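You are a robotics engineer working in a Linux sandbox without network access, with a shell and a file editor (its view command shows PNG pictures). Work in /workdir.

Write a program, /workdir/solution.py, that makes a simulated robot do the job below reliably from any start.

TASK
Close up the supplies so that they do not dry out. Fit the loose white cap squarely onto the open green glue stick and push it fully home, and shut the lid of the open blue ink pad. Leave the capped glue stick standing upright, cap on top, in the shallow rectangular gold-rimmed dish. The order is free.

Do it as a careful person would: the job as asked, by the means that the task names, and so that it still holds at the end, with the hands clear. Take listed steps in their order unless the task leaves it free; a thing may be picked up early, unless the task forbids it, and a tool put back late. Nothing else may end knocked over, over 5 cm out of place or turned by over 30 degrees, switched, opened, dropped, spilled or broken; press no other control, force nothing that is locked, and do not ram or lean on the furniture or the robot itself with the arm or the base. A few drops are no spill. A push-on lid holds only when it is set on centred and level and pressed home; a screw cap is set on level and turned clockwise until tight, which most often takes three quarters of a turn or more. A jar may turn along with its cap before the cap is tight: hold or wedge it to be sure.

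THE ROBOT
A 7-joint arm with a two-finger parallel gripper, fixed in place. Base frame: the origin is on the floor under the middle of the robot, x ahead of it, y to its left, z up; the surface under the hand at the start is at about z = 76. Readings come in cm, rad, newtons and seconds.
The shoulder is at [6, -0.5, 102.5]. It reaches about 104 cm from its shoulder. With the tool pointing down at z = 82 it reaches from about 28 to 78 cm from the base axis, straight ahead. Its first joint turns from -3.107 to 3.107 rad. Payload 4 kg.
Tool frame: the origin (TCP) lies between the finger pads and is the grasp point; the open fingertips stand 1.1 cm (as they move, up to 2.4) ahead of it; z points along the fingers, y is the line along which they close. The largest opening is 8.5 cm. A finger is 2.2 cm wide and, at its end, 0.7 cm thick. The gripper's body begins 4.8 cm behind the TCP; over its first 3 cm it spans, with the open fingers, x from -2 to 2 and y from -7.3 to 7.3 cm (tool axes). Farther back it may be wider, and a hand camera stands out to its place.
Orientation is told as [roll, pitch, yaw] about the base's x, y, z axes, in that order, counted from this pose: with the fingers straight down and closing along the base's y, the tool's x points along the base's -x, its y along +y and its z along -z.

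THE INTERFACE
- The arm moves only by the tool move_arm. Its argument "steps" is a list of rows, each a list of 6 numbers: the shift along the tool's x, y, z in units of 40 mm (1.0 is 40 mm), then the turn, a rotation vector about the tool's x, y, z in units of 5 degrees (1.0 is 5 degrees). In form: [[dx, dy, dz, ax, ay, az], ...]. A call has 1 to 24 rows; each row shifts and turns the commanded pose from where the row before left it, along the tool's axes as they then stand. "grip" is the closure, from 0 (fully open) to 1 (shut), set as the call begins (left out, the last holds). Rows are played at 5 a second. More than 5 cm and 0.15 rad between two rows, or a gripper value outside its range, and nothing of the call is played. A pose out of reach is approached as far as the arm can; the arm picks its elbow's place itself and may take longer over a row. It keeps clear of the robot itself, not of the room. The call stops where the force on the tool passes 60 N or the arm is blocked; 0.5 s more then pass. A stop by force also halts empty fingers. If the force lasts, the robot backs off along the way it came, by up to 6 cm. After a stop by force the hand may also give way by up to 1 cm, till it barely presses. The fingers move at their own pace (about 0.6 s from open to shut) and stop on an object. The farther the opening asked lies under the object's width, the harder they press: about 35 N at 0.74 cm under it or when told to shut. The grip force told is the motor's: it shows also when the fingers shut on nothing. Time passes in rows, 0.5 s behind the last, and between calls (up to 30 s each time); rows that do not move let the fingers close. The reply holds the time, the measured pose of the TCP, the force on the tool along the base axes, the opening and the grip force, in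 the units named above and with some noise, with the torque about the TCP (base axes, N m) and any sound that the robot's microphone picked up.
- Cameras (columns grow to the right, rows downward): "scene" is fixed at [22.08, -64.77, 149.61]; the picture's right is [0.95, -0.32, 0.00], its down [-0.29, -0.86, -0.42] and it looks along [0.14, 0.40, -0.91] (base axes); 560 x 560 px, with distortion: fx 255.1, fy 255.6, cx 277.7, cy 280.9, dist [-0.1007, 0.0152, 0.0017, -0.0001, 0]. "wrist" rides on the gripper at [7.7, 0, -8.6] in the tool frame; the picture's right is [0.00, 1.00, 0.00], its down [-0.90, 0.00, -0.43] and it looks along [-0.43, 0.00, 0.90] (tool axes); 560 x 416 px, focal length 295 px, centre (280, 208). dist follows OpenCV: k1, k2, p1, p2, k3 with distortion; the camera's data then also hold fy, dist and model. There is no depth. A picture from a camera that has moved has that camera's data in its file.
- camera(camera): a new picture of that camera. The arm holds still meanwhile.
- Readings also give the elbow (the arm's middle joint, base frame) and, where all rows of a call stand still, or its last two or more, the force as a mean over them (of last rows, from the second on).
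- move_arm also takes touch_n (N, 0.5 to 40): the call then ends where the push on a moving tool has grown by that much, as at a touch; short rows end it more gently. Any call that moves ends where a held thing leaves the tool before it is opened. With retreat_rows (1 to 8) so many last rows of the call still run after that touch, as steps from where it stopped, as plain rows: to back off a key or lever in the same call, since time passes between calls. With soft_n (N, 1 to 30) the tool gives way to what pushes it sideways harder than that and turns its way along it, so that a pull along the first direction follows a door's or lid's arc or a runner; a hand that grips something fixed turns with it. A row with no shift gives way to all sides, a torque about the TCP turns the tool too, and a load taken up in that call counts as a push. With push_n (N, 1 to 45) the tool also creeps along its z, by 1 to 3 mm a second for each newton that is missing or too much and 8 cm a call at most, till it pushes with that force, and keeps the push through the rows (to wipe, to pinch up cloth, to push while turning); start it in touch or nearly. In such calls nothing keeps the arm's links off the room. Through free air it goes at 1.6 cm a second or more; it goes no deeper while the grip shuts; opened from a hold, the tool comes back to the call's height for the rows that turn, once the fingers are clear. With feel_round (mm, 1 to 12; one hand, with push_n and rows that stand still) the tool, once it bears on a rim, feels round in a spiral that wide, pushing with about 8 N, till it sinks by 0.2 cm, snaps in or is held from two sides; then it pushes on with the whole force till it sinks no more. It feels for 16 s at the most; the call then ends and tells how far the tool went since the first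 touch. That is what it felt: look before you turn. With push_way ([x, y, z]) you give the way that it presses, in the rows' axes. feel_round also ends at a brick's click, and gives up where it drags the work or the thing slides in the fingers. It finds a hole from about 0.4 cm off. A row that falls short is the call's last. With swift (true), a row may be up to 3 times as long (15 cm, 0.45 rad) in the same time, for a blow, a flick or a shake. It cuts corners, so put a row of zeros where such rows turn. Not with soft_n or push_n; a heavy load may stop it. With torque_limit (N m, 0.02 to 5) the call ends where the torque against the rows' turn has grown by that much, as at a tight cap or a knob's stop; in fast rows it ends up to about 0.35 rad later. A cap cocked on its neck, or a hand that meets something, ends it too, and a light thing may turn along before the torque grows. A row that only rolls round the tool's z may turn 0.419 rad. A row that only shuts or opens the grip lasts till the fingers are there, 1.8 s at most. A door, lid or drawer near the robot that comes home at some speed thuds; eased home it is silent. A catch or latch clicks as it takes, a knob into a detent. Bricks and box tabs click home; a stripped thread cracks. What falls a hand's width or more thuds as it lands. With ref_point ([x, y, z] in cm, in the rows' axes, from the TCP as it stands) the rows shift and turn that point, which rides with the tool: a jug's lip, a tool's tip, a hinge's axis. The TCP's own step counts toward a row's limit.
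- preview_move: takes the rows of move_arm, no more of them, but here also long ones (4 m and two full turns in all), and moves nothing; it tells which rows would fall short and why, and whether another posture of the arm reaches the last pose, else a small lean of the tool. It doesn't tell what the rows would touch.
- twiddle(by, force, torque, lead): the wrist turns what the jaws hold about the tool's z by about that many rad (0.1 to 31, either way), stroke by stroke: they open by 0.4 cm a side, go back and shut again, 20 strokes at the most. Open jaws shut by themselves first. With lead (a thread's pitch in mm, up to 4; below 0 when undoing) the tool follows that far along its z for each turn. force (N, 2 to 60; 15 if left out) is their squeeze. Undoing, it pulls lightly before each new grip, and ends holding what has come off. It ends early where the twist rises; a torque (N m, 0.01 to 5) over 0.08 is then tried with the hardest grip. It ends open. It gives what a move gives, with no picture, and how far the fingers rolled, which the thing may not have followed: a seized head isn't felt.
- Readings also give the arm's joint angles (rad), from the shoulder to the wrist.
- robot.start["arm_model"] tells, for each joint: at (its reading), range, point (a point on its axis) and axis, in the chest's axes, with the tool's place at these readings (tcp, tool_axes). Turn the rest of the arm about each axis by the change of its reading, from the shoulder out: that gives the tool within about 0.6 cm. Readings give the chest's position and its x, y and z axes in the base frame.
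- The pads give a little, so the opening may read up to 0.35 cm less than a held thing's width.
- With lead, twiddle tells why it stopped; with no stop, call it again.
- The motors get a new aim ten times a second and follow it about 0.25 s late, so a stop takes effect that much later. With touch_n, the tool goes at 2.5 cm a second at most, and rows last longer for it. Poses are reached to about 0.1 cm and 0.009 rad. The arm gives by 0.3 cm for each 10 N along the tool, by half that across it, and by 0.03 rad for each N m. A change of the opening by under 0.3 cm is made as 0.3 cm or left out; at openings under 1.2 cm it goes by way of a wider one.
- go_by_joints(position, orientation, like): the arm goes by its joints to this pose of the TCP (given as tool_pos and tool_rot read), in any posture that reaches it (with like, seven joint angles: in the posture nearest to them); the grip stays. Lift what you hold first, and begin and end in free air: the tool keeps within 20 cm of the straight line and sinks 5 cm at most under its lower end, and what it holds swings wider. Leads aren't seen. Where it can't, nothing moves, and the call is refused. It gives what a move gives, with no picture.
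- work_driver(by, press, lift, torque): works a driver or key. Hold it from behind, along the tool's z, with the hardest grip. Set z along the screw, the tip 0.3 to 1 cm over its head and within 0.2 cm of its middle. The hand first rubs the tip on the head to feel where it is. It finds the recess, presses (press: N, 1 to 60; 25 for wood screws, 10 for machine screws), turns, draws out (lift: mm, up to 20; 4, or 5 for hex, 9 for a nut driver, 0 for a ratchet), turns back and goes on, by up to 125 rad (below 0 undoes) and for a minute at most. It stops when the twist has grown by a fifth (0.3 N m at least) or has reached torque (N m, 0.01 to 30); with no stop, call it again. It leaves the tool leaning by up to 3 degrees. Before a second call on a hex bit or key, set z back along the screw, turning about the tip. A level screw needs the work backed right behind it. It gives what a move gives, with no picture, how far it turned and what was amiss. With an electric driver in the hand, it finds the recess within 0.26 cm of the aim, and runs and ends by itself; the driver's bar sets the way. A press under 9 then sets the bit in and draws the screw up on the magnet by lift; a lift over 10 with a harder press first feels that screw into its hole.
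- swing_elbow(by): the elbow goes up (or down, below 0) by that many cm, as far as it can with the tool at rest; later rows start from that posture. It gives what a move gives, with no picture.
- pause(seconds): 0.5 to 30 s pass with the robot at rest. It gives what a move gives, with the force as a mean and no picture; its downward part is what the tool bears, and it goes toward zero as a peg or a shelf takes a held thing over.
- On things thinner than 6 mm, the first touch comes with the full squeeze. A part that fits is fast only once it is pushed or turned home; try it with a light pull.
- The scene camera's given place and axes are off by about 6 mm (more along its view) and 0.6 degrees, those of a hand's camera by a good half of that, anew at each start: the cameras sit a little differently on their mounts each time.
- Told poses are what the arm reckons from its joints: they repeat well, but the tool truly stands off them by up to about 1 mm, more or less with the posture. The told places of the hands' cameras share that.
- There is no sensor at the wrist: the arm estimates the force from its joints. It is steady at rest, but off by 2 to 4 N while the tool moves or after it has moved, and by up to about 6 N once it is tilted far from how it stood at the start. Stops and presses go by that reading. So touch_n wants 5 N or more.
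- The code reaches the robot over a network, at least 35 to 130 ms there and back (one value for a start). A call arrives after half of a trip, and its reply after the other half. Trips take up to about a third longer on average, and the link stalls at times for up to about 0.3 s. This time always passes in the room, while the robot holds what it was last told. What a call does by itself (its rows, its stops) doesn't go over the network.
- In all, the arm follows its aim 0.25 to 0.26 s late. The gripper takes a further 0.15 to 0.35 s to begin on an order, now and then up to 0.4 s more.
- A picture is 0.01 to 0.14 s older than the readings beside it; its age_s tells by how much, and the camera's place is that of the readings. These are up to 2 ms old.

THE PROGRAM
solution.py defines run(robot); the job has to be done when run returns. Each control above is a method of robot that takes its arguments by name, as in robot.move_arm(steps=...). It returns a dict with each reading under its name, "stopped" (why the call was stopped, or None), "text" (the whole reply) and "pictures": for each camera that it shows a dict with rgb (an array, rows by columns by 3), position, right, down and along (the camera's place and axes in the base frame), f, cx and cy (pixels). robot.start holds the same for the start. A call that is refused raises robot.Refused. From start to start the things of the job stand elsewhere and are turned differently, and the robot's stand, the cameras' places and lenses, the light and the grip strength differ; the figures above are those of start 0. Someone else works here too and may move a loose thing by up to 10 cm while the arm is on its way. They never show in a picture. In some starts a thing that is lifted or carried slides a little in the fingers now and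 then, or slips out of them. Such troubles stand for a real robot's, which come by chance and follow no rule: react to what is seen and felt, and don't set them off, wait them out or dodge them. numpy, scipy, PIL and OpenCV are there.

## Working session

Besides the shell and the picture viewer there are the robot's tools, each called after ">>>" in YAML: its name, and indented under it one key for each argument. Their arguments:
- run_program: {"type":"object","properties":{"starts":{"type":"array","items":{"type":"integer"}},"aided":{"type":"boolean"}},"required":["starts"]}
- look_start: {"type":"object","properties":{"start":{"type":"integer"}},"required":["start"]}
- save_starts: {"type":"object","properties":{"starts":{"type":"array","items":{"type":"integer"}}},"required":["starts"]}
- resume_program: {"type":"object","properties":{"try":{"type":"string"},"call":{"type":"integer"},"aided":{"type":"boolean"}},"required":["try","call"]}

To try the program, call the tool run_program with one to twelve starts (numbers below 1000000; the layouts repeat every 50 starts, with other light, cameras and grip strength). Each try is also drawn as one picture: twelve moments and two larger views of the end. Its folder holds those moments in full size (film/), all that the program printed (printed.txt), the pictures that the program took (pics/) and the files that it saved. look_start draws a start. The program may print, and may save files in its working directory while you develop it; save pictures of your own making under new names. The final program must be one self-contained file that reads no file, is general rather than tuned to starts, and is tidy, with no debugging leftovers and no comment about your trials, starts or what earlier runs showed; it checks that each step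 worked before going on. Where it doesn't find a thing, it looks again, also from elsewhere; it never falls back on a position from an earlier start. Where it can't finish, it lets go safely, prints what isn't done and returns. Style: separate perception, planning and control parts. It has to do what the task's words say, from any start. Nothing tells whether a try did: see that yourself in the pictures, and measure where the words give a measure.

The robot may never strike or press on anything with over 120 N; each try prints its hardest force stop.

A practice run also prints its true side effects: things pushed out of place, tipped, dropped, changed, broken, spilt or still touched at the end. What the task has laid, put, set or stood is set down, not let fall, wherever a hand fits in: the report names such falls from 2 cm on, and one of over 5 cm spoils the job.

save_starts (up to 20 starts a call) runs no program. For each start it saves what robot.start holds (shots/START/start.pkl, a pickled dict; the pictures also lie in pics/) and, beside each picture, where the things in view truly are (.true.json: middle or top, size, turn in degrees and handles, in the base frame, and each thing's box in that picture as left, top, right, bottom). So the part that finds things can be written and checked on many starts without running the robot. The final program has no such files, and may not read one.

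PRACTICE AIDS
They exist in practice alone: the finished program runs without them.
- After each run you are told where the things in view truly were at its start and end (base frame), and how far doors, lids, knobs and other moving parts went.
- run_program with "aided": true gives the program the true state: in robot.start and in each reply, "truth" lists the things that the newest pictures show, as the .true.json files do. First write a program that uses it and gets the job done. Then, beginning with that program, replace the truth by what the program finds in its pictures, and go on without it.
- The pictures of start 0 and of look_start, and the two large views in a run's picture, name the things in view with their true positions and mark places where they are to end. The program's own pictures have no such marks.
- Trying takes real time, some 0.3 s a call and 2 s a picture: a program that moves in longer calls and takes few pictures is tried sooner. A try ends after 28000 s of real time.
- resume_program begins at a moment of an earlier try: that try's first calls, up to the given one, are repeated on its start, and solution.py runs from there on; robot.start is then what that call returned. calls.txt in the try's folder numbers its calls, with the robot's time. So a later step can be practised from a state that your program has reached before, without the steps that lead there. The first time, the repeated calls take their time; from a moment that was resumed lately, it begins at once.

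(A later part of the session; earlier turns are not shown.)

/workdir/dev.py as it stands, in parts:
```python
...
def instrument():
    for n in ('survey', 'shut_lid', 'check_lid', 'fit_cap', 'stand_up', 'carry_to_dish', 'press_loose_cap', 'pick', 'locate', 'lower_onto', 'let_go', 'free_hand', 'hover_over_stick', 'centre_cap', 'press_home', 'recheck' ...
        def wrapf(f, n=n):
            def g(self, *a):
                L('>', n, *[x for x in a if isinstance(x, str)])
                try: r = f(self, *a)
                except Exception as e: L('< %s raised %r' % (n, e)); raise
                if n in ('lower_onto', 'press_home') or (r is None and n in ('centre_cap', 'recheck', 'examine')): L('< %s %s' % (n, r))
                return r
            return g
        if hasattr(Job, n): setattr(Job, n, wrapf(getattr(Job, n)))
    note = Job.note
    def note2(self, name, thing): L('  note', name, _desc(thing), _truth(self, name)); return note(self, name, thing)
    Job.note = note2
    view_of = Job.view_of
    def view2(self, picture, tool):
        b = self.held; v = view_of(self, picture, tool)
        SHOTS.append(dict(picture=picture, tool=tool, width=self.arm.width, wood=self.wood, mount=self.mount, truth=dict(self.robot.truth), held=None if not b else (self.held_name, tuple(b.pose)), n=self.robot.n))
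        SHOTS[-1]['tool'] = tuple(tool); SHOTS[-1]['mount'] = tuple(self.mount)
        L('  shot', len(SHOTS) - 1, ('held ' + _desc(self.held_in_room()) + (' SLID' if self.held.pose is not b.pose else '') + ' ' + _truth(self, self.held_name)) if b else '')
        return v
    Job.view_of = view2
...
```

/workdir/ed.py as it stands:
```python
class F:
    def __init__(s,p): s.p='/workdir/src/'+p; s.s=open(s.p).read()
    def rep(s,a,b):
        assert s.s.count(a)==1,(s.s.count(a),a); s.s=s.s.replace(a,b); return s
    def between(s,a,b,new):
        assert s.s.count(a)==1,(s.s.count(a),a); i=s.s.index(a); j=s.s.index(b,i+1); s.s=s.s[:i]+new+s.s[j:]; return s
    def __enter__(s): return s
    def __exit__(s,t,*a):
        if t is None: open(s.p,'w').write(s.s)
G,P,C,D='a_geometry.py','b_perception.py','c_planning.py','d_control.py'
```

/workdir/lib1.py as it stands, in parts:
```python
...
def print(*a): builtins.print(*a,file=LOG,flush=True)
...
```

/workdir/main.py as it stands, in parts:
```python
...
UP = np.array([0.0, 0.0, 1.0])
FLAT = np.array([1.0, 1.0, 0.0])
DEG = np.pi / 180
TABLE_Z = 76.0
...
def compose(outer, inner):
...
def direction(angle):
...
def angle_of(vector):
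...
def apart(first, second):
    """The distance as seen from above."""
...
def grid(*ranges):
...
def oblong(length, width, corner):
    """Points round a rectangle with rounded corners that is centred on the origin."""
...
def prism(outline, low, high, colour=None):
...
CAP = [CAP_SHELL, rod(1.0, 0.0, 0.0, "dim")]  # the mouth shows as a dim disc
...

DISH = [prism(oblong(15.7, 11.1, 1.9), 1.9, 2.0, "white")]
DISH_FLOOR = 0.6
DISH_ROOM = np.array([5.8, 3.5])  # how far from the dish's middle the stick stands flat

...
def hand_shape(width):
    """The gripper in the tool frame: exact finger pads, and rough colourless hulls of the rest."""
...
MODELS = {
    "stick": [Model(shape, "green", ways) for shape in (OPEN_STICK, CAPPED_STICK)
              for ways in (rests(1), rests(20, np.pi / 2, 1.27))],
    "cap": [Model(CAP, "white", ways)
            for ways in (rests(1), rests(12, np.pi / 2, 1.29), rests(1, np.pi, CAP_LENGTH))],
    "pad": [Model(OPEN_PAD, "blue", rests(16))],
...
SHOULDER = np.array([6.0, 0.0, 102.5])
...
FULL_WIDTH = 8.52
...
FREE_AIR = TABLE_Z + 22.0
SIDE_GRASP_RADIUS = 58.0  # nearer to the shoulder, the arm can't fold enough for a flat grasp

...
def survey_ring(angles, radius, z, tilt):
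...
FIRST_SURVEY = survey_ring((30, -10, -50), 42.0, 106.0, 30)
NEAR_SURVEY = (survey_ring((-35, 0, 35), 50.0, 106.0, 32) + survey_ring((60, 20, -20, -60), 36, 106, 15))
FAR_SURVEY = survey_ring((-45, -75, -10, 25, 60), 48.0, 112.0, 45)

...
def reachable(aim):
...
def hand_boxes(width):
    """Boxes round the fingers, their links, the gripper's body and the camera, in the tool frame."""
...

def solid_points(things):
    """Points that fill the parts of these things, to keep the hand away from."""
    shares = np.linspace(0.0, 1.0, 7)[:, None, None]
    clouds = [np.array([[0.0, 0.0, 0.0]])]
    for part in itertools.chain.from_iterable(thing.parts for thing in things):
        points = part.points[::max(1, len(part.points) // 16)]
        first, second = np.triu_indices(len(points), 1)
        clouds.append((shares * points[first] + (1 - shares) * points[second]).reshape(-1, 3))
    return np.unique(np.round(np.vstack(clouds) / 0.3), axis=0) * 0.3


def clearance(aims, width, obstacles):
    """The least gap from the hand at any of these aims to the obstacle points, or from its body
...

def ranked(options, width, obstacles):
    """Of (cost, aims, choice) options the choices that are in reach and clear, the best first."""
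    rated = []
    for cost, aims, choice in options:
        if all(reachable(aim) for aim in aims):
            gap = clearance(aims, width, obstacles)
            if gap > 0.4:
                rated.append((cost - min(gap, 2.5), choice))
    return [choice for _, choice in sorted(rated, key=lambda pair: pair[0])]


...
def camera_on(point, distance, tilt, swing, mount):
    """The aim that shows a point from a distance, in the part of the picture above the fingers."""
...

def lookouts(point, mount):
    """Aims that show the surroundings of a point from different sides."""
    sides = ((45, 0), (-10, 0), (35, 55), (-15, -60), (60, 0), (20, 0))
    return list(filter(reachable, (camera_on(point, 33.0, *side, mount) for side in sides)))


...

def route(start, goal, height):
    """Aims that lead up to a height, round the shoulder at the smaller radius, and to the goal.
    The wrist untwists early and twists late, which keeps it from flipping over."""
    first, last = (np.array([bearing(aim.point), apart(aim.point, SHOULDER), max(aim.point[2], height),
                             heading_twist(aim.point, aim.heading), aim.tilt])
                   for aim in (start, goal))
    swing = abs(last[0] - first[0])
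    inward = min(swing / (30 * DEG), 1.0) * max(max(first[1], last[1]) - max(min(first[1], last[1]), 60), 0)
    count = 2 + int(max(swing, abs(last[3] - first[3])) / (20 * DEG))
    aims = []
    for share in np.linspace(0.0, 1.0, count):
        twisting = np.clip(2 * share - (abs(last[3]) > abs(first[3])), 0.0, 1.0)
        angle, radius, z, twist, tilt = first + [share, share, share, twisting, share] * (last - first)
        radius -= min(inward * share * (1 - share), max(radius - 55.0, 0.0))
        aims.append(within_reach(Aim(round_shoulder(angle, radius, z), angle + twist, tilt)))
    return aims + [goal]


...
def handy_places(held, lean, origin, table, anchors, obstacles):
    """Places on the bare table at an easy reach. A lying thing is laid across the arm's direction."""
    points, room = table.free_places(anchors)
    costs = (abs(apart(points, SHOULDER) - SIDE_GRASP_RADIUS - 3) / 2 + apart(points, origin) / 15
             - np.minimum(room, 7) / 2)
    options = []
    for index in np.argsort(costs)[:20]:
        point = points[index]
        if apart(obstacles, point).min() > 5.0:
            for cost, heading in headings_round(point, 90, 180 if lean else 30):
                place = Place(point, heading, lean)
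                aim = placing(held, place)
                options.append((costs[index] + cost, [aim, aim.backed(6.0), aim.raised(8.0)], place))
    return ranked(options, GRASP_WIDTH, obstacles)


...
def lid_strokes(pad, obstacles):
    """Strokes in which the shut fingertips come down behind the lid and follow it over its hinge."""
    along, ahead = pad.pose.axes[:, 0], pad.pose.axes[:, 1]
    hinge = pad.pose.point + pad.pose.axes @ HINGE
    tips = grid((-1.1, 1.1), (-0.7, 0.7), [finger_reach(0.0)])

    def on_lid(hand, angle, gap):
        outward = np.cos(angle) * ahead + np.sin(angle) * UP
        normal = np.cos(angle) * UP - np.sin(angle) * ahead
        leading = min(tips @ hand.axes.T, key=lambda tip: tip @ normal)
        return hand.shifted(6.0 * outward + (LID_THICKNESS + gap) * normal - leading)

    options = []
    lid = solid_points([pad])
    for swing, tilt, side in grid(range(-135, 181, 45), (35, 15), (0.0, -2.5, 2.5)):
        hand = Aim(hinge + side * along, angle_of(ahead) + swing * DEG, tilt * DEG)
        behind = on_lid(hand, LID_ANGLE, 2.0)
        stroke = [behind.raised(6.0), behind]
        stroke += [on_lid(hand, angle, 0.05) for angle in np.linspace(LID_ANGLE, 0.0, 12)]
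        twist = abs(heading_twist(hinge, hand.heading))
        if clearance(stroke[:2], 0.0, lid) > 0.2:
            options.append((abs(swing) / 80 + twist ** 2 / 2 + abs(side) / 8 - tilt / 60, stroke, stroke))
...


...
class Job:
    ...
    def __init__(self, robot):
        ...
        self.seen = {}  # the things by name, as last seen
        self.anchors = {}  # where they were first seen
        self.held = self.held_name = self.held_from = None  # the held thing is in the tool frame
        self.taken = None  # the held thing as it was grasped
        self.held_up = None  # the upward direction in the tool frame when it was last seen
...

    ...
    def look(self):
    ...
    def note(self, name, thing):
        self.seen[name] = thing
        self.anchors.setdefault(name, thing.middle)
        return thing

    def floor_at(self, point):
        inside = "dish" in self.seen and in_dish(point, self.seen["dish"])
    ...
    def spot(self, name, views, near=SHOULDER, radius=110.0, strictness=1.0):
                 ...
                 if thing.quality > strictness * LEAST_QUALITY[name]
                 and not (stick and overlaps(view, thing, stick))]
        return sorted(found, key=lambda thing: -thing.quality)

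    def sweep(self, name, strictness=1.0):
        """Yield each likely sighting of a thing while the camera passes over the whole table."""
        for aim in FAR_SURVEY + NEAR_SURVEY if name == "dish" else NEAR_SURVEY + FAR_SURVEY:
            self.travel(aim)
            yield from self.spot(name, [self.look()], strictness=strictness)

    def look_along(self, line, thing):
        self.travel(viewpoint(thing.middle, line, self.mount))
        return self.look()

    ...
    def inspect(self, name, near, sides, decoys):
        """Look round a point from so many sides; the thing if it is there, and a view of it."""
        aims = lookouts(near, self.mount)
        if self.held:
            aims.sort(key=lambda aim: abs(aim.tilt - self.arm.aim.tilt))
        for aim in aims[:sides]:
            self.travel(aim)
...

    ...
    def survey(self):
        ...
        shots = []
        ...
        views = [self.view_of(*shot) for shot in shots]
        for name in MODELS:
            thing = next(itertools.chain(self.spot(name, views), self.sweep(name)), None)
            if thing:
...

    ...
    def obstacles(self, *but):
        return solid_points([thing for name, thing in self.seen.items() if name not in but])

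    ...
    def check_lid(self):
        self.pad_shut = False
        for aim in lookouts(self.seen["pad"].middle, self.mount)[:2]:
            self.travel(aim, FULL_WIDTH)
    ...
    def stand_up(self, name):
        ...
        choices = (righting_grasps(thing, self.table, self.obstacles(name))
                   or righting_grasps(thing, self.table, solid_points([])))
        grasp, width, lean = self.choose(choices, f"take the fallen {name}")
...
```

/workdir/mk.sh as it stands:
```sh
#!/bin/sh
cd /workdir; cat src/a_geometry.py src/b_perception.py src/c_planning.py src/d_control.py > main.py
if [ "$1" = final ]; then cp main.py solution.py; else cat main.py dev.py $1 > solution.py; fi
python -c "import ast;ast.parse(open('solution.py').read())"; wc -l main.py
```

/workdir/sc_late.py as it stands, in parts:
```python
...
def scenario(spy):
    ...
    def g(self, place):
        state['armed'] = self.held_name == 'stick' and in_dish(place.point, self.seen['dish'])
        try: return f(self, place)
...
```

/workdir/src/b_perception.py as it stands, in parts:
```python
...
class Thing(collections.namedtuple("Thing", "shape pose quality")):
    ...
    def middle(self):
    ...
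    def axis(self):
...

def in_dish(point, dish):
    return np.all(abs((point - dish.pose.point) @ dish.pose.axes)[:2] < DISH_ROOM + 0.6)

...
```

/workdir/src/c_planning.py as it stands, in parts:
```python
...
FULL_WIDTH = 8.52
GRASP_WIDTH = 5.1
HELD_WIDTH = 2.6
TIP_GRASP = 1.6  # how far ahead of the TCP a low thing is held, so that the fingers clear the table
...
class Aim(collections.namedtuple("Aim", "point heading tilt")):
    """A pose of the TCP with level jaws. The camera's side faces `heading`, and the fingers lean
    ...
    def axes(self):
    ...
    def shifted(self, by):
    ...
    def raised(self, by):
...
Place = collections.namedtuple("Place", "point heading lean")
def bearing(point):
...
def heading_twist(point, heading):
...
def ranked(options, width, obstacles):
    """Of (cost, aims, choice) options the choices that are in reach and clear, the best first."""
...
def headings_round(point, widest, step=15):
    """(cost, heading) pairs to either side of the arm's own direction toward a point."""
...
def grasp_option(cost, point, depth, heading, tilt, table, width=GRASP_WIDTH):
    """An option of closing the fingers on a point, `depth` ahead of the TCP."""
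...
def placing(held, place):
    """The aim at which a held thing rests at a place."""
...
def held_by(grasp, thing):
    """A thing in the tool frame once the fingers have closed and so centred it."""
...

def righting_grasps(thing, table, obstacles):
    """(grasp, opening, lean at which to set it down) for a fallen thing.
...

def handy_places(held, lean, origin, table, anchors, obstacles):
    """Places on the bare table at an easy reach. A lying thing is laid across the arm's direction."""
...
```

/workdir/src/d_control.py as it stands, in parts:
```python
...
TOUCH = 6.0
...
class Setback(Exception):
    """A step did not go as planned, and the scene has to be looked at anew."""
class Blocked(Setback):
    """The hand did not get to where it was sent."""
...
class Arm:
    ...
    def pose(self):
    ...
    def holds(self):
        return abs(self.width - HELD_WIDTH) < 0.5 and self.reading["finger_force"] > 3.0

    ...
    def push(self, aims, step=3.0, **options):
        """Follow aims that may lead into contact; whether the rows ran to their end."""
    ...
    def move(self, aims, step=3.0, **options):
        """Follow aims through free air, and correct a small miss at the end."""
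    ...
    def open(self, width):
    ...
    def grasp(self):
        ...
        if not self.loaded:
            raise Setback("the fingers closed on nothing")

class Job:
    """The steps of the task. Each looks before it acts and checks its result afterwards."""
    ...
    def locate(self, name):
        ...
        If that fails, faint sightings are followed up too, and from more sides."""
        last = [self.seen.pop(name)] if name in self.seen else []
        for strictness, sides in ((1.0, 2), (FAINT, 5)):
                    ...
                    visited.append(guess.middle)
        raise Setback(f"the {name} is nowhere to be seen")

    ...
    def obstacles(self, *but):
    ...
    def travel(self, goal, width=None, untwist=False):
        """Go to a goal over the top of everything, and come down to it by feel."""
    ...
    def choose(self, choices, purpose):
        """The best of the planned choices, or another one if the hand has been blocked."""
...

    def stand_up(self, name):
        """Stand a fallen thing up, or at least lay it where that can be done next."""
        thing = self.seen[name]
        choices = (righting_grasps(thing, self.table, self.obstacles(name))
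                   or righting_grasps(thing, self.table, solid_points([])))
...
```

```bash
cd /workdir; cat > x.py <<'E'
import glob,re,collections
W=collections.Counter()
for d in sorted(glob.glob('runs/0*')):
    try: lines=open(d+'/log.txt').read().split('\n')
    except: continue
    forced=False; tg=None; last=None; name=None; hist=[]
    for i,l in enumerate(lines):
        if l.startswith('> pick'): name=l.split()[-1]
        if l.startswith(('DROP','LOOSE')): forced=True
        m=re.match(r"    #\d+ \w+ n=(\d+) (\{.*?\})? ?(\[.*?\]) F .*? w ([\d.]+) ([\d.]+) q .* t ([\d.]+)",l)
        if not m: continue
        w,f,t=float(m[4]),float(m[5]),float(m[6])
        if m[2] and "'grip': 0.8}" in m[2] and f>3: tg=t; pg=m[3]; forced=False; W[name,w]+=1; ncall=0
        elif tg and m[2] and 'grip' in m[2]: tg=None
        elif tg and (w<2.2 or 'left the tool' in l):
            if not forced: print(d[5:],name,'%.1f..%.1f s'%(last-tg,t-tg),pg,'->',m[3],w,l[l.find('stopped in row'):][:18] if 'stopped in' in l else '')
            tg=None
        last=t
print(sorted(W.items()))
E
python x.py
```

```text
013_start3 cap 89.3..91.6 s [55.85, -30.42, 78.94] -> [47.16, -31.35, 85.91] 1.5 stopped in row 10:
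013_start3 cap 30.2..32.1 s [35.8, -31.0, 78.7] -> [42.97, -30.39, 89.04] 1.63 stopped in row 7: 
013_start3 cap 88.5..91.2 s [53.81, -25.4, 79.01] -> [55.5, -26.52, 84.55] 1.43 stopped in row 10:
013_start3 cap 117.1..119.3 s [55.36, -26.38, 78.99] -> [57.92, -27.72, 96.09] 1.43 stopped in row 7: 
018_start41 stick 0.9..4.4 s [71.54, -28.87, 81.69] -> [58.28, -48.61, 90.24] 1.48 stopped in row 13:
019_start59 None 1.0..2.9 s [62.21, 10.74, 78.27] -> [62.31, 10.81, 89.0] 1.68 stopped in row 6: 
020_start12 cap 1.0..3.6 s [61.01, 17.95, 78.96] -> [53.26, 8.78, 89.5] 1.67 stopped in row 11:
020_start12 cap 6.7..7.7 s [46.81, 7.59, 78.83] -> [62.33, 14.49, 89.06] 1.67 stopped in row 3: 
020_start12 stick 1.0..6.2 s [64.87, 13.06, 78.86] -> [64.55, 13.55, 87.47] 1.56 stopped in row 21:
020_start37 cap 0.9..3.9 s [55.86, -30.42, 78.96] -> [40.59, -27.85, 89.57] 1.69 stopped in row 12:
020_start41 cap 1.0..3.6 s [55.35, -30.09, 78.9] -> [66.23, -28.97, 89.41] 1.52 stopped in row 11:
020_start41 cap 1.0..6.0 s [59.12, -27.4, 78.28] -> [56.34, -33.25, 89.06] 1.72 stopped in row 21:
020_start41 cap 5.9..9.2 s [55.5, -38.57, 78.91] -> [55.02, -35.4, 82.14] 1.68 stopped in row 8: 
021_start21 cap 8.2..12.3 s [55.52, -37.16, 78.9] -> [52.11, -43.11, 95.07] 1.72 stopped in row 6: 
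021_start21 stick 0.9..2.8 s [58.29, -43.99, 81.67] -> [52.48, -50.33, 87.85] 1.69 stopped in row 7: 
021_start21 stick 1.0..4.2 s [55.88, -48.92, 78.91] -> [56.17, -40.55, 84.86] 1.72 stopped in row 12:
021_start21 stick 1.0..2.5 s [56.24, -48.43, 78.89] -> [56.17, -48.39, 85.87] 1.35 stopped in row 4: 
021_start21 cap 9.0..10.7 s [57.65, -40.25, 78.89] -> [54.71, -37.04, 86.09] 1.77 stopped in row 4: 
021_start35 stick 46.0..46.4 s [57.21, -34.77, 81.61] -> [56.52, -36.27, 87.75] 1.72 stopped in row 1: 
025_start27 stick 0.9..2.4 s [61.39, 21.89, 81.71] -> [61.75, 20.78, 87.75] 1.66 stopped in row 4: 
025_start33 cap 1.1..2.9 s [61.03, 18.07, 78.96] -> [59.98, 17.45, 89.3] 1.71 stopped in row 6: 
025_start33 stick 1.1..3.2 s [65.12, -47.75, 78.87] -> [65.09, -47.1, 86.84] 1.67 stopped in row 5: 
025_start34 stick 0.9..2.1 s [85.05, -31.98, 79.16] -> [84.79, -32.21, 84.2] 2.96 stopped in row 3: 
025_start34 stick 11.1..12.2 s [84.38, -32.5, 79.25] -> [67.76, -9.52, 82.24] 2.96 stopped in row 4: Traceback (most recent call last):
  File "/workdir/x.py", line 19, in <module>
    print(sorted(W.items()))
          ~~~~~~^^^^^^^^^^^
TypeError: '<' not supported between instances of 'NoneType' and 'str'
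```

```bash
cd /workdir; sed -i 's/print(sorted(W.items()))/print(sorted(W.items(),key=str))/' x.py; python x.py | tail -1; cat > e.py <<'E'
from ed import *
with F(G) as f:
    f.rep('''DISH = [prism(oblong(15.7, 11.1, 1.9), 1.9, 2.0, "white")]
DISH_FLOOR = 0.6
''','''DISH_FLOOR, DISH_RIM = 0.6, 2.0
DISH = [prism(oblong(15.7, 11.1, 1.9), DISH_RIM - 0.1, DISH_RIM, "white")]
''')
with F(C) as f:
    f.between("def righting_grasps(", "def handy_places(", '''def headings_along(thing, *skews):
    """(cost, heading) pairs that lie so many degrees off a lying thing's axis, either way round."""
    return [(abs(skew) / 20, angle_of(thing.axis) + (half + skew) * DEG)
            for half in (0, 180) for skew in skews]


def righting_grasps(thing, table, obstacles):
    """(grasp, opening, lean at which to set it down) for a fallen thing.

    Where one turn of the hand can't stand it up, it is first laid down where that is possible.
    If no square grasp is in reach, wide jaws come down askew and turn the thing as they close.
    """
    def options(headings, offsets, width):
        tilts = (-30, -24, 0, 20, 40, 50, 60)
        for (cost, heading), offset, tilt in itertools.product(headings, offsets, tilts):
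            cost += abs(heading_twist(thing.middle, heading)) / 2 + abs(tilt) / 40 + abs(offset) / 3
            cost, aims, grasp = grasp_option(
                cost, thing.middle + offset * thing.axis, TIP_GRASP, heading, tilt * DEG, table, width)
            for lean in [0.0] * (width == GRASP_WIDTH and offset == 0) + [np.pi / 2, -np.pi / 2]:
                if -31 * DEG < placing(held_by(grasp, thing), Place(UP, 0.0, lean)).tilt < 67 * DEG:
                    yield cost + 3 * abs(lean), aims, (grasp, width, lean)
                    break

    def choices(headings, offsets, width):
        return ranked(options(headings, offsets, width), width, obstacles)

    if thing.axis[2] < -0.9:
        return choices(headings_round(thing.middle, 105), [0], GRASP_WIDTH)
    offsets, skews = ([0], (-25, 25)) if thing.shape is CAP else ([0, -2.5, 2.5], (-20, 20, -40, 40))
    return (choices(headings_along(thing, 0), offsets, GRASP_WIDTH)
            + choices(headings_along(thing, *skews), offsets, WIDE_GRASP))


def hemmed_in(thing, dish):
    """Whether a thing lies in the dish with no room for a square grasp."""
    across = direction(angle_of(thing.axis) + np.pi / 2)
    sides = thing.middle + np.outer([-1, 1], (GRASP_WIDTH / 2 - 0.4) * across)
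    askew = abs(across @ direction(bearing(thing.middle))) > np.sin(45 * DEG)
    return in_dish(thing.middle, dish, 2.0) and (askew or not all(in_dish(side, dish, 0.0) for side in sides))


def rakes(thing, dish, obstacles):
    """Pairs of aims at which the fingertips, just above the rim, cage a thing that lies in the
    dish and have drawn it to the middle."""
    def over(point, heading, tilt):
        aim = Aim(point * FLAT + (TABLE_Z + DISH_RIM + 0.2) * UP, heading, tilt * DEG)
        tips = hand_shape(HELD_WIDTH)[0].points * [1, 0, 1] @ aim.axes.T
        return aim.shifted(-tips[np.argmin(tips[:, 2])])

    options = []
    for (cost, heading), tilt in itertools.product(headings_along(thing, 0, -20, 20, -40, 40), (40, 50, 60)):
        ends = over(thing.middle, heading, tilt), over(dish.middle, bearing(dish.middle), tilt)
        options.append((cost + tilt / 40, [*ends, *(aim.raised(4.0) for aim in ends)], ends))
    return ranked(options, WIDE_GRASP, obstacles)


''')
    f.rep("GRASP_WIDTH = 5.1\n","GRASP_WIDTH, WIDE_GRASP = 5.1, 7.8\n")
with F(P) as f:
    f.rep('''def in_dish(point, dish):
    return np.all(abs((point - dish.pose.point) @ dish.pose.axes)[:2] < DISH_ROOM + 0.6)''','''def in_dish(point, dish, margin=0.6):
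    return np.all(abs((point - dish.pose.point) @ dish.pose.axes)[:2] < DISH_ROOM + margin)''')
with F(D) as f:
    f.rep("abs(self.width - HELD_WIDTH) < 0.5 and","-0.5 < self.width - HELD_WIDTH < 0.25 and")
    f.rep('''            raise Setback("the fingers closed on nothing")''','''            raise Blocked("the fingers did not close on the thing alone")''')
    f.rep('''        last = [self.seen.pop(name)] if name in self.seen else []''','''        last = [self.seen[name]] if name in self.seen else []''')
    f.rep('''        raise Setback(f"the {name} is nowhere to be seen")''','''        self.seen.pop(name, None)
        raise Setback(f"the {name} is nowhere to be seen")''')
    f.rep('''    def stand_up(self, name):
        """Stand a fallen thing up, or at least lay it where that can be done next."""
        thing = self.seen[name]
''','''    def rake(self, name):
        """Draw a thing that lies in the dish away from the rim."""
        dish = self.seen["dish"]
        choices = rakes(self.seen[name], dish, self.obstacles(name, "dish"))
        start, end = self.choose(choices, f"draw the {name} off the rim")
        self.travel(start.raised(4.0), WIDE_GRASP, untwist=True)
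        self.arm.push([start], 0.5, touch_n=TOUCH)
        self.arm.open(HELD_WIDTH + 0.2)
        self.arm.push([end], 0.4, touch_n=TOUCH)
        self.arm.open(GRASP_WIDTH)
        self.arm.move([self.arm.aim.raised(4.0)], 1.0)

    def stand_up(self, name):
        """Stand a fallen thing up, or at least lay it where that can be done next."""
        thing = self.seen[name]
        if "dish" in self.seen and hemmed_in(thing, self.seen["dish"]):
            return self.rake(name)
''')
E
python e.py
cat > scen.py <<'E'

def scenario(spy):
    def sl(self): self.pad_shut = self.cap_home = True
    Job.shut_lid = sl
    sw = Job.sweep
    Job.sweep = lambda self, name, strictness=1.0: iter([]) if name in ('pad', 'cap') else sw(self, name, strictness)
    spy.start['pictures']['wrist'] = spy.camera(camera='wrist')['pictures']['wrist']
E
sed -i "s/'take_by_cap', 'examine')/'take_by_cap', 'examine', 'rake')/" dev.py
sed -i "s/self.held_name == 'stick' and in_dish/self.held_name == 'stick' and 'dish' in self.seen and in_dish/" sc_late.py
./mk.sh scen.py
```

```text
[(('cap', 2.52), 1), (('cap', 2.55), 4), (('cap', 2.56), 3), (('cap', 2.57), 1), (('cap', 2.59), 1), (('cap', 2.6), 5), (('cap', 2.62), 6), (('cap', 2.63), 7), (('cap', 2.64), 14), (('cap', 2.65), 13), (('cap', 2.67), 1), (('cap', 2.68), 2), (('cap', 2.69), 1), (('stick', 2.43), 1), (('stick', 2.44), 9), (('stick', 2.45), 2), (('stick', 2.47), 20), (('stick', 2.48), 89), (('stick', 2.49), 26), (('stick', 2.5), 2), (('stick', 2.51), 15), (('stick', 2.52), 16), (('stick', 2.55), 8), (('stick', 2.56), 10), (('stick', 2.57), 2), (('stick', 2.58), 1), (('stick', 2.59), 2), (('stick', 2.6), 3), (('stick', 2.61), 1), (('stick', 2.62), 1), (('stick', 2.64), 1), (('stick', 2.65), 3), (('stick', 2.68), 1), (('stick', 2.96),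 1), (('stick', 3.0), 1), ((None, 2.55), 3), ((None, 2.57), 3), ((None, 2.63), 2), ((None, 2.64), 2), ((None, 2.65), 4)]
1578 main.py
```

>>> resume_program:
  try: "025_start34"
  call: 99
  aided: true

```text
start 34: the program ran to its end; ended at 281 s after 33 calls; force stops 6, the hardest at 70 N; side effects: glue stick tipped; spray is still touched; picture: runs/026_start34/film.png
truly, at the start (base frame, cm): glue stick middle [33.7, 19.3, 80.1], turned 126.0 degrees; blue ink pad lid middle [75.0, 16.3, 80.5], turned to 110.1 degrees (shut 0.0, open 150.0); gold-rimmed dish middle [85.7, -35.9, 77.1], turned 180.0 degrees; memories stamp middle [45.0, -18.0, 77.5], turned 175.0 degrees; white chipboard tag middle [44.0, -6.0, 76.1], turned 171.0 degrees; hello stamp middle [55.0, -18.0, 77.5], turned -176.0 degrees; crepe glue eraser middle [33.0, -15.0, 76.5], turned -168.0 degrees; brown chipboard tag middle [54.0, -6.0, 76.1], turned -173.0 degrees; red ink pad lid middle [39.0, -29.9, 77.6], turned to -0.0 degrees (shut 0.0, open 150.0); red ink pad middle [39.0, -30.0, 76.7], turned 180.0 degrees; red marker cap middle [64.5, -2.0, 76.8], turned 166.0 degrees; pencil middle [66.0, -18.0, 76.4], turned -92.0 degrees; red marker middle [65.9, 3.1, 76.8], turned 166.0 degrees; gold button middle [74.8, -8.7, 76.8], turned -61.0 degrees
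truly, at the end (base frame, cm): glue stick middle [85.4, -32.4, 77.9], turned -92.0 degrees; blue ink pad lid middle [75.1, 22.1, 77.6], turned to -0.0 degrees (shut 0.0, open 150.0); gold-rimmed dish middle [85.7, -35.9, 77.1], turned 180.0 degrees; spray cleaner trigger middle [29.6, -56.8, 98.6], turned to -0.0 degrees (shut 0.0, open 20.0); daylight lamp switch rocker middle [36.0, -61.0, 106.3], turned to 7.0 degrees (shut -7.0, open 7.0); middle left embellishment cabinet drawer middle [12.6, -53.9, 100.8], slid to 0.0 (shut 0.0, open 12.5); spray cleaner middle [32.6, -54.4, 89.6], turned 20.0 degrees; bottom left embellishment cabinet drawer middle [12.6, -53.9, 93.0], slid to 0.0 (shut 0.0, open 12.5); top left embellishment cabinet drawer middle [12.6, -53.9, 108.5], slid to 0.0 (shut 0.0, open 12.5); middle middle embellishment cabinet drawer middle [2.0, -53.9, 100.8], slid to 0.0 (shut 0.0, open 12.5); bottom middle embellishment cabinet drawer middle [2.0, -53.9, 93.0], slid to 0.0 (shut 0.0, open 12.5); top middle embellishment cabinet drawer middle [2.0, -53.9, 108.5], slid to 0.0 (shut 0.0, open 12.5); felt wiping block middle [45.0, -54.0, 77.4], turned -172.0 degrees; red ink pad lid middle [39.0, -29.9, 77.6], turned to -0.0 degrees (shut 0.0, open 150.0); middle right embellishment cabinet drawer middle [-8.6, -53.9, 100.8], slid to 0.0 (shut 0.0, open 12.5); red ink pad middle [39.0, -30.0, 76.7], turned 180.0 degrees
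truly, parts that move: blue ink pad lid turns from 0 (shut) to 150 (open) degrees: 110.1 at the start, -0 to 110.1 on the way, -0 at the end; red ink pad lid turns from 0 (shut) to 150 (open) degrees: -0 at the start, -0 to -0 on the way, -0 at the end; spray cleaner trigger turns from 0 (shut) to 20 (open) degrees: -0 at the start, -0 to -0 on the way, -0 at the end; daylight lamp switch rocker turns from -7 (shut) to 7 (open) degrees: 7 at the start, 7 to 7 on the way, 7 at the end; top left embellishment cabinet drawer slides from 0 (shut) to 125 (open) mm: 0 at the start, 0 to 0 on the way, 0 at the end; middle left embellishment cabinet drawer slides from 0 (shut) to 125 (open) mm: 0 at the start, 0 to 0 on the way, 0 at the end; bottom left embellishment cabinet drawer slides from 0 (shut) to 125 (open) mm: 0 at the start, 0 to 0 on the way, 0 at the end; top middle embellishment cabinet drawer slides from 0 (shut) to 125 (open) mm: 0 at the start, 0 to 0 on the way, 0 at the end
Setback: the hand met something on its way.
Setback: the hand met something on its way.
Setback: the hand met something on its way.
Setback: the hand met something on its way.
Setback: the hand met something on its way.
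Setback: the hand met something on its way.
Not done: the glue stick does not stand in the dish.
t=281 calls=33 pics=5 cpu=32
```

```bash
cd /workdir; sed 's/  */ /g' runs/026_start34/log.txt | cut -c1-230 | head -40
```

```text
> survey
 #2 go_b n=0 [32.91, -32.2, 106.04] F [1.1, -0.9, 0.1] w 1.68 0.3 q [-0.8, -0.1, 0.1, 2.0, -0.0, 0.7, 0.0] t 218.3 
 #3 move n=2 [32.97, -32.19, 106.0] F [1.1, -1.0, 0.7] w 1.68 0.1 q [-0.8, -0.1, 0.1, 2.0, -0.0, 0.7, 0.0] t 219.2 
 #5 move n=3 {'grip': 0.0} [33.12, -32.13, 105.99] F [0.0, -0.2, 1.6] w 8.52 0.0 q [-0.8, -0.1, 0.0, 2.0, 0.0, 0.7, -0.0] t 220.9 
 #8 move n=14 {'grip': 0.0} [47.42, -7.25, 105.88] F [2.3, 0.0, 0.3] w 8.52 0.1 q [-0.5, -0.1, -0.3, 2.0, -0.0, 0.7, 0.0] t 224.4 
 #11 move n=13 {'grip': 0.0} [42.39, 21.05, 105.86] F [1.8, -0.1, 0.2] w 8.52 0.1 q [-0.1, -0.1, -0.6, 2.0, -0.1, 0.7, 0.1] t 227.7 
 shot 0 
 shot 1 
 shot 2 
 note stick capped q0.45 mid [ 22.11 -74.38 80.68] ax [0. 0. 1.] TRUE [85.4, -32.4, 77.9] tilt 90
 #14 move n=24 [40.05, -33.89, 111.9] F [0.7, 2.3, 1.4] w 8.52 0.2 q [-0.8, -0.1, 0.0, 2.0, 0.0, 0.5, -0.0] t 262.1 
 shot 3 
 note dish dish q0.51 mid [ 85.81 -35.82 77.95] ax [0. 0. 1.] TRUE [85.7, -35.9, 77.1] tilt 0
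> locate stick
 #17 move n=15 [27.23, -51.23, 101.69] F [4.8, 3.2, 2.4] w 8.52 0.0 q [-0.9, 0.2, 0.3, 2.0, -0.2, 0.1, 0.1] t 267.6 stopped in row 11: the force on the tool passed its limit at {'stops so far': '1, the hardest at 60 N', 'stopped i
 #18 move n=3 [27.37, -51.09, 101.69] F [-0.6, 1.1, 0.8] w 8.52 0.1 q [-1.0, 0.2, 0.2, 2.0, -0.2, 0.1, 0.2] t 268.7 {'stops so far': '1, the hardest at 60 N'}
< locate raised Blocked('the hand met something on its way')
> free_hand
> locate stick
 #20 move n=8 [27.35, -52.4, 100.75] F [0.1, 3.3, 1.9] w 8.52 0.1 q [-0.8, 0.3, 0.4, 2.0, -0.2, 0.1, 0.1] t 270.1 stopped in row 5: the force on the tool passed its limit at {'stops so far': '2, the hardest at 70 N', 'stopped in r
 #21 move n=3 [27.23, -52.52, 101.06] F [3.9, 0.2, 3.4] w 8.52 0.1 q [-0.9, 0.3, 0.3, 2.0, -0.2, 0.1, 0.1] t 271.3 {'stops so far': '2, the hardest at 70 N'}
< locate raised Blocked('the hand met something on its way')
> free_hand
> locate stick
 #23 move n=7 [26.87, -53.6, 100.38] F [2.4, 0.4, 2.3] w 8.52 0.1 q [-0.8, 0.3, 0.5, 2.0, -0.2, 0.1, 0.1] t 272.6 stopped in row 4: the force on the tool passed its limit at {'stops so far': '3, the hardest at 70 N', 'stopped in r
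 #24 move n=3 [27.0, -53.46, 100.32] F [3.3, 0.7, 1.1] w 8.52 0.0 q [-0.8, 0.3, 0.4, 2.0, -0.2, 0.1, 0.1] t 273.8 {'stops so far': '3, the hardest at 70 N'}
< locate raised Blocked('the hand met something on its way')
> free_hand
> locate stick
 #26 move n=7 [26.89, -54.25, 100.0] F [5.2, 2.6, 4.5] w 8.52 0.3 q [-0.8, 0.3, 0.4, 2.0, -0.2, 0.1, 0.1] t 275.1 stopped in row 4: the force on the tool passed its limit at {'stops so far': '4, the hardest at 70 N', 'stopped in r
 #27 move n=3 [27.0, -54.12, 99.92] F [5.9, 2.3, 3.9] w 8.52 0.1 q [-0.9, 0.3, 0.3, 2.0, -0.2, 0.1, 0.1] t 276.2 {'stops so far': '4, the hardest at 70 N'}
< locate raised Blocked('the hand met something on its way')
> free_hand
> locate stick
 #29 move n=7 [26.87, -54.62, 99.79] F [6.2, 0.5, 1.6] w 8.52 0.2 q [-0.8, 0.3, 0.4, 2.0, -0.2, 0.1, 0.1] t 277.6 stopped in row 4: the force on the tool passed its limit at {'stops so far': '5, the hardest at 70 N', 'stopped in r
 #30 move n=3 [26.96, -54.59, 99.72] F [4.9, 0.9, 1.9] w 8.52 0.0 q [-0.9, 0.3, 0.3, 2.0, -0.3, 0.1, 0.1] t 278.8 {'stops so far': '5, the hardest at 70 N'}
< locate raised Blocked('the hand met something on its way')
> free_hand
> locate stick
 #32 move n=7 [26.76, -54.9, 99.63] F [3.9, 1.3, 1.8] w 8.52 0.0 q [-0.8, 0.3, 0.4, 2.0, -0.2, 0.1, 0.1] t 280.1 stopped in row 4: the force on the tool passed its limit at {'stops so far': '6, the hardest at 70 N', 'stopped in ro
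```

View /workdir/runs/026_start34/film.png

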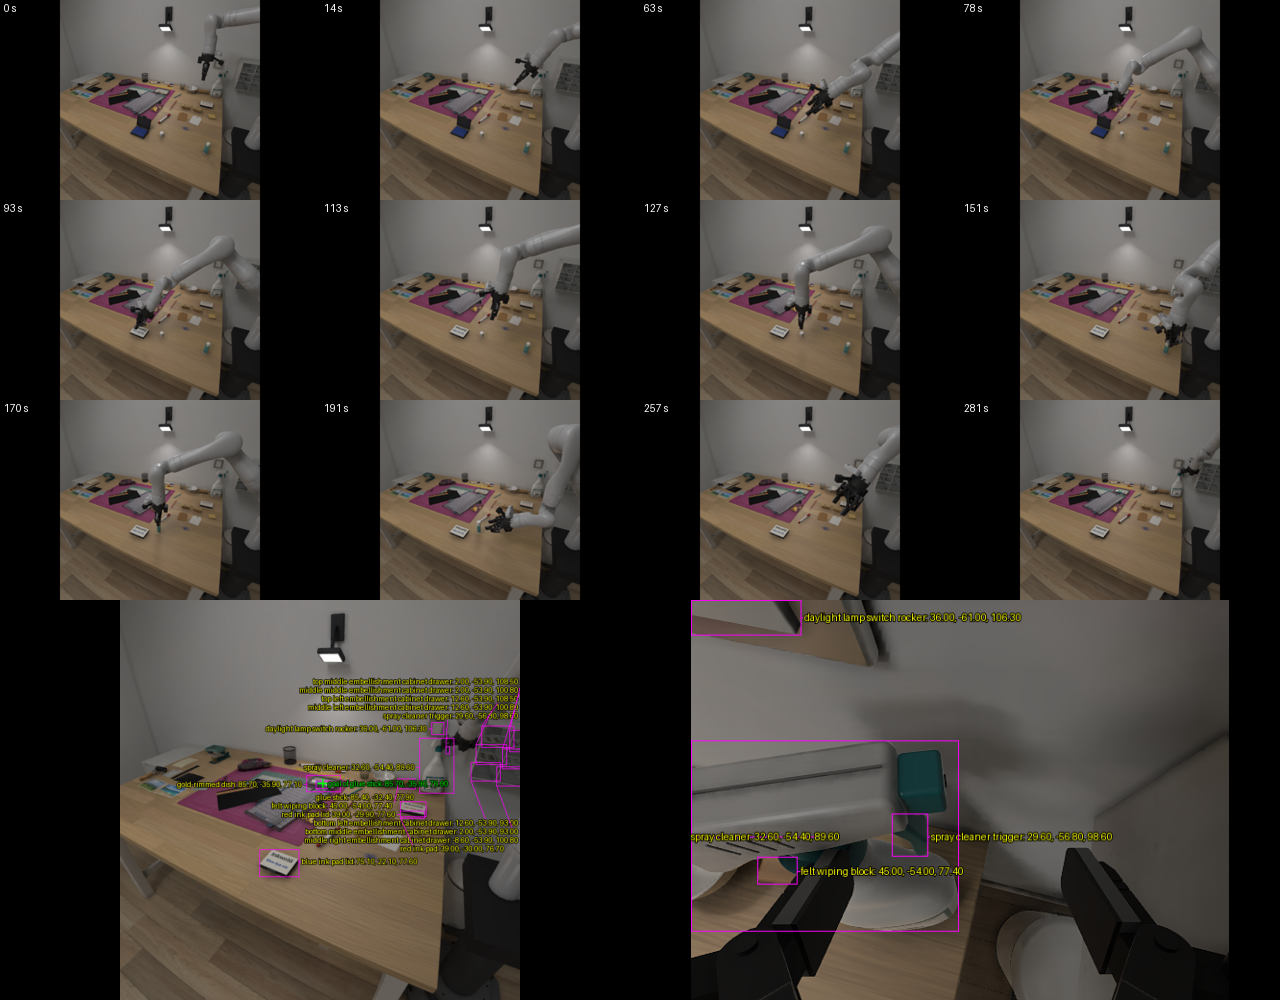

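```bash
cd /workdir; cat > e.py <<'E'
from ed import *
with F(C) as f:
    f.rep('''SIDE_GRASP_RADIUS = 58.0''','''ROOM_PAST_DISH = 21.0  # farther to that side stand the wall and tall things
SIDE_GRASP_RADIUS = 58.0''')
    f.rep('''NEAR_SURVEY = (survey_ring((-35, 0, 35), 50.0, 106.0, 32) + survey_ring((60, 20, -20, -60), 36, 106, 15))
FAR_SURVEY = survey_ring((-45, -75, -10, 25, 60), 48.0, 112.0, 45)''','''NEAR_SURVEY = survey_ring((-35, 0, 35, -65), 50.0, 106.0, 32) + survey_ring((60, 20, -20, -60), 36.0, 106.0, 15)
FAR_SURVEY = survey_ring((-45, -10), 48.0, 112.0, 45) + survey_ring((25, 60, -75), 41.0, 112.0, 45)''')
    f.between("def solid_points(things):","def ranked(",'''def wall_side(dish, pad):
    """The level direction that leads sideways past the dish and away from the pad."""
    side = direction(bearing(dish) + np.pi / 2)
    return -side * np.sign((pad - SHOULDER) @ side)


class Obstacles:
    """What the hand keeps away from: points that fill some things, the table, and the wall."""

    def __init__(self, things, wallward=np.zeros(3)):
        shares = np.linspace(0.0, 1.0, 7)[:, None, None]
        clouds = [np.zeros((1, 3))]
        for part in itertools.chain.from_iterable(thing.parts for thing in things):
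            points = part.points[::max(1, len(part.points) // 16)]
            first, second = np.triu_indices(len(points), 1)
            clouds.append((shares * points[first] + (1 - shares) * points[second]).reshape(-1, 3))
        self.points = np.unique(np.round(np.vstack(clouds) / 0.3), axis=0) * 0.3
        self.wallward = wallward

    def gap(self, aims, width):
        """The least gap to the hand at any of these aims. Its fingers may touch the table."""
        def farthest(boxes, aim, way):
            return aim.point @ way + (boxes * (way @ aim.axes)).max(axis=1).sum(axis=1).max()

        boxes = hand_boxes(width)
        gaps = []
        for aim in aims:
            local = ((self.points - aim.point) @ aim.axes)[:, None]
            outside = np.maximum(np.maximum(boxes[:, 0] - local, local - boxes[:, 1]), 0.0)
            gaps += [np.linalg.norm(outside, axis=2).min(), -farthest(boxes[1:], aim, -UP) - TABLE_Z,
                     SHOULDER @ self.wallward + ROOM_PAST_DISH - farthest(boxes, aim, self.wallward)]
        return min(gaps)

    def allow(self, aim):
        return reachable(aim) and self.gap([aim], FULL_WIDTH) > 0.4


''')
    f.rep("gap = clearance(aims, width, obstacles)","gap = obstacles.gap(aims, width)")
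    f.between("def lookouts(","def route(",'''def lookouts(point, mount, obstacles):
    """Aims that show the surroundings of a point from different sides."""
    sides = ((45, 0), (-10, 0), (35, 55), (-15, -60), (60, 0), (20, 0), (35, -40))
    return list(filter(obstacles.allow, (camera_on(point, 33.0, *side, mount) for side in sides)))


def viewpoint(point, line, mount, obstacles):
    """The aim that shows a point from near by, as nearly along a line as the arm allows."""
    def merit(aim):
        return abs((compose(aim, mount).point - point) @ line) - abs(heading_twist(point, aim.heading))

    sides = grid((-25, -10, 12, 22, 32, 45, 60), range(-120, 121, 30))
    aims = filter(obstacles.allow, (camera_on(point, 27.0, *side, mount) for side in sides))
    return max(aims, key=merit, default=None)


''')
    f.rep('''    options = []
    for cost, heading in headings_round(seat, 105):
        place = Place(seat, heading, 0.0)
        aim = placing(held, place)
        sight = obstacles[obstacles[:, 2] > TABLE_Z + 3.0]
        blocked = np.any(apart(sight, seat''','''    tall = obstacles.points[obstacles.points[:, 2] > TABLE_Z + 3.0]
    options = []
    for cost, heading in headings_round(seat, 105):
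        place = Place(seat, heading, 0.0)
        aim = placing(held, place)
        blocked = np.any(apart(tall, seat''')
    f.rep("apart(obstacles, point).min()","apart(obstacles.points, point).min()")
    f.rep("lid = solid_points([pad])","lid = Obstacles([pad])")
    f.rep("clearance(stroke[:2], 0.0, lid)","lid.gap(stroke[:2], 0.0)")
with F(D) as f:
    f.rep('''        self.anchors = {}  # where they were first seen
''','''        self.anchors = {}  # where they were first seen
        self.wallward = np.zeros(3)  # zero while the wall's side is unknown
''')
    f.rep('''        self.anchors.setdefault(name, thing.middle)
''','''        self.anchors.setdefault(name, thing.middle)
        if "dish" in self.anchors and "pad" in self.anchors:
            self.wallward = wall_side(self.anchors["dish"], self.anchors["pad"])
''')
    f.rep('''                 and not (stick and overlaps''','''                 and (thing.middle - SHOULDER) @ self.wallward < ROOM_PAST_DISH
                 and not (stick and overlaps''')
    f.rep('''        for aim in FAR_SURVEY + NEAR_SURVEY if name == "dish" else NEAR_SURVEY + FAR_SURVEY:
''','''        aims = FAR_SURVEY + NEAR_SURVEY if name == "dish" else NEAR_SURVEY + FAR_SURVEY
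        for aim in filter(self.obstacles(name).allow, aims):
''')
    f.rep('''        self.travel(viewpoint(thing.middle, line, self.mount))
''','''        self.travel(viewpoint(thing.middle, line, self.mount, self.obstacles()) or self.arm.aim)
''')
    f.rep('''        aims = lookouts(near, self.mount)
        if self.held:
            aims.sort(key=lambda aim: abs(aim.tilt - self.arm.aim.tilt))
''','''        aims = collections.deque(lookouts(near, self.mount, self.obstacles(name, self.held_name)))
        if self.held:
            aims = collections.deque(sorted(aims, key=lambda aim: abs(aim.tilt - self.arm.aim.tilt)))
        aims.rotate(-self.blocks)
''')
    f.rep("for aim in aims[:sides]:","for aim in itertools.islice(aims, sides):")
    f.rep('''        for name in MODELS:
            thing = next''','''        for name in ("dish", "pad", "stick", "cap"):
            thing = next''')
    f.rep("return solid_points([thing for name, thing in self.seen.items() if name not in but])","return Obstacles([thing for name, thing in self.seen.items() if name not in but], self.wallward)")
    f.rep('''lookouts(self.seen["pad"].middle, self.mount)[:2]''','''lookouts(self.seen["pad"].middle, self.mount, self.obstacles())[:2]''')
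    f.rep("righting_grasps(thing, self.table, solid_points([])))","righting_grasps(thing, self.table, self.obstacles(*self.seen)))")
    # simpler rotation
    f.between("        aims = collections.deque(lookouts","            self.travel(aim)\n            view = self.look()",'''        aims = lookouts(near, self.mount, self.obstacles(name, self.held_name))
        if self.held:
            aims.sort(key=lambda aim: abs(aim.tilt - self.arm.aim.tilt))
        for aim in (aims[self.blocks % 3:] or aims)[:sides]:
''')
E
python e.py; cat >> scen.py <<'E'
    init = Job.__init__
    def i2(self, r): init(self, r); self.anchors['pad'] = np.array([75., 22., 77.])
    Job.__init__ = i2
E
./mk.sh scen.py; grep -n "solid_points\|clearance" main.py
```

```text
1597 main.py
```

>>> resume_program:
  try: "025_start34"
  call: 99
  aided: true

```text
start 34: the program ran to its end; ended at 608 s after 210 calls; force stops 0; side effects: glue stick tipped; picture: runs/027_start34/film.png
truly, at the start (base frame, cm): glue stick middle [33.7, 19.3, 80.1], turned 126.0 degrees; blue ink pad lid middle [75.0, 16.3, 80.5], turned to 110.1 degrees (shut 0.0, open 150.0); gold-rimmed dish middle [85.7, -35.9, 77.1], turned 180.0 degrees; memories stamp middle [45.0, -18.0, 77.5], turned 175.0 degrees; white chipboard tag middle [44.0, -6.0, 76.1], turned 171.0 degrees; hello stamp middle [55.0, -18.0, 77.5], turned -176.0 degrees; crepe glue eraser middle [33.0, -15.0, 76.5], turned -168.0 degrees; brown chipboard tag middle [54.0, -6.0, 76.1], turned -173.0 degrees; red ink pad lid middle [39.0, -29.9, 77.6], turned to -0.0 degrees (shut 0.0, open 150.0); red ink pad middle [39.0, -30.0, 76.7], turned 180.0 degrees; red marker cap middle [64.5, -2.0, 76.8], turned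 166.0 degrees; pencil middle [66.0, -18.0, 76.4], turned -92.0 degrees; red marker middle [65.9, 3.1, 76.8], turned 166.0 degrees; gold button middle [74.8, -8.7, 76.8], turned -61.0 degrees
truly, at the end (base frame, cm): glue stick middle [85.0, -34.7, 77.9], turned -124.0 degrees; blue ink pad lid middle [75.1, 22.1, 77.6], turned to -0.0 degrees (shut 0.0, open 150.0); gold-rimmed dish middle [85.7, -35.9, 77.1], turned 180.0 degrees; gold diamond charm middle [83.3, -35.1, 76.8], turned -167.0 degrees; width stop middle [86.4, -27.3, 78.0], slid to 0.01 (shut 0.0, open 9.0); card with little trees middle [82.2, -25.4, 76.5], its own corners [[86.1, -20.4, 76.4], [78.5, -20.3, 76.6], [78.4, -30.4, 76.3], [86.0, -30.5, 76.3]], 100% lying open; camper card middle [81.7, -24.7, 76.6], its own corners [[85.8, -19.8, 76.5], [78.2, -19.3, 76.7], [77.6, -29.5, 76.5], [85.1, -30.0, 76.4]], 100% lying open; peach striped card middle [83.1, -25.2, 76.3], its own corners [[86.8, -20.0, 76.3], [79.3, -20.1, 76.6], [79.4, -30.3, 76.3], [86.9, -30.2, 76.3]], 100% lying open; glue stick cap middle [88.2, -36.9, 77.9], turned 55.0 degrees; gold aeroplane middle [86.2, -38.7, 76.8], turned -166.0 degrees; ball-tipped scoring stylus middle [67.1, -36.0, 76.4], turned 68.0 degrees; black offcut middle [81.9, -15.6, 76.6], its own corners [[84.7, -10.8, 76.4], [76.4, -14.5, 76.3], [79.1, -20.5, 76.5], [87.4, -16.8, 76.5]], 100% lying open; pencil middle [66.0, -18.0, 76.4], turned -92.0 degrees; trimmer rail middle [85.8, -9.3, 77.8], turned to -0.0 degrees (shut 0.0, open 100.0); paper trimmer middle [91.4, -11.9, 77.4], turned 168.0 degrees; ruler middle [94.0, -48.4, 76.1], turned -179.0 degrees
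truly, parts that move: blue ink pad lid turns from 0 (shut) to 150 (open) degrees: 110.1 at the start, -0 to 110.1 on the way, -0 at the end; red ink pad lid turns from 0 (shut) to 150 (open) degrees: -0 at the start, -0 to -0 on the way, -0 at the end; width stop slides from 0 (shut) to 90 (open) mm: 0 at the start, 0 to 0.1 on the way, 0.1 at the end; spray cleaner trigger turns from 0 (shut) to 20 (open) degrees: -0 at the start, -0 to -0 on the way, -0 at the end; daylight lamp switch rocker turns from -7 (shut) to 7 (open) degrees: 7 at the start, 7 to 7 on the way, 7 at the end; middle left embellishment cabinet drawer slides from 0 (shut) to 125 (open) mm: 0 at the start, 0 to 0 on the way, 0 at the end; bottom left embellishment cabinet drawer slides from 0 (shut) to 125 (open) mm: 0 at the start, 0 to 0 on the way, 0 at the end; top middle embellishment cabinet drawer slides from 0 (shut) to 125 (open) mm: 0 at the start, 0 to 0 on the way, 0 at the end
Setback: there is no clear way to set the stick down.
Setback: there is no clear way to set the stick down.
Setback: there is no clear way to set the stick down.
Setback: there is no clear way to set the stick down.
Setback: there is no clear way to set the stick down.
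Setback: there is no clear way to set the stick down.
Not done: the glue stick does not stand in the dish.
t=608 calls=210 pics=40 cpu=99
```

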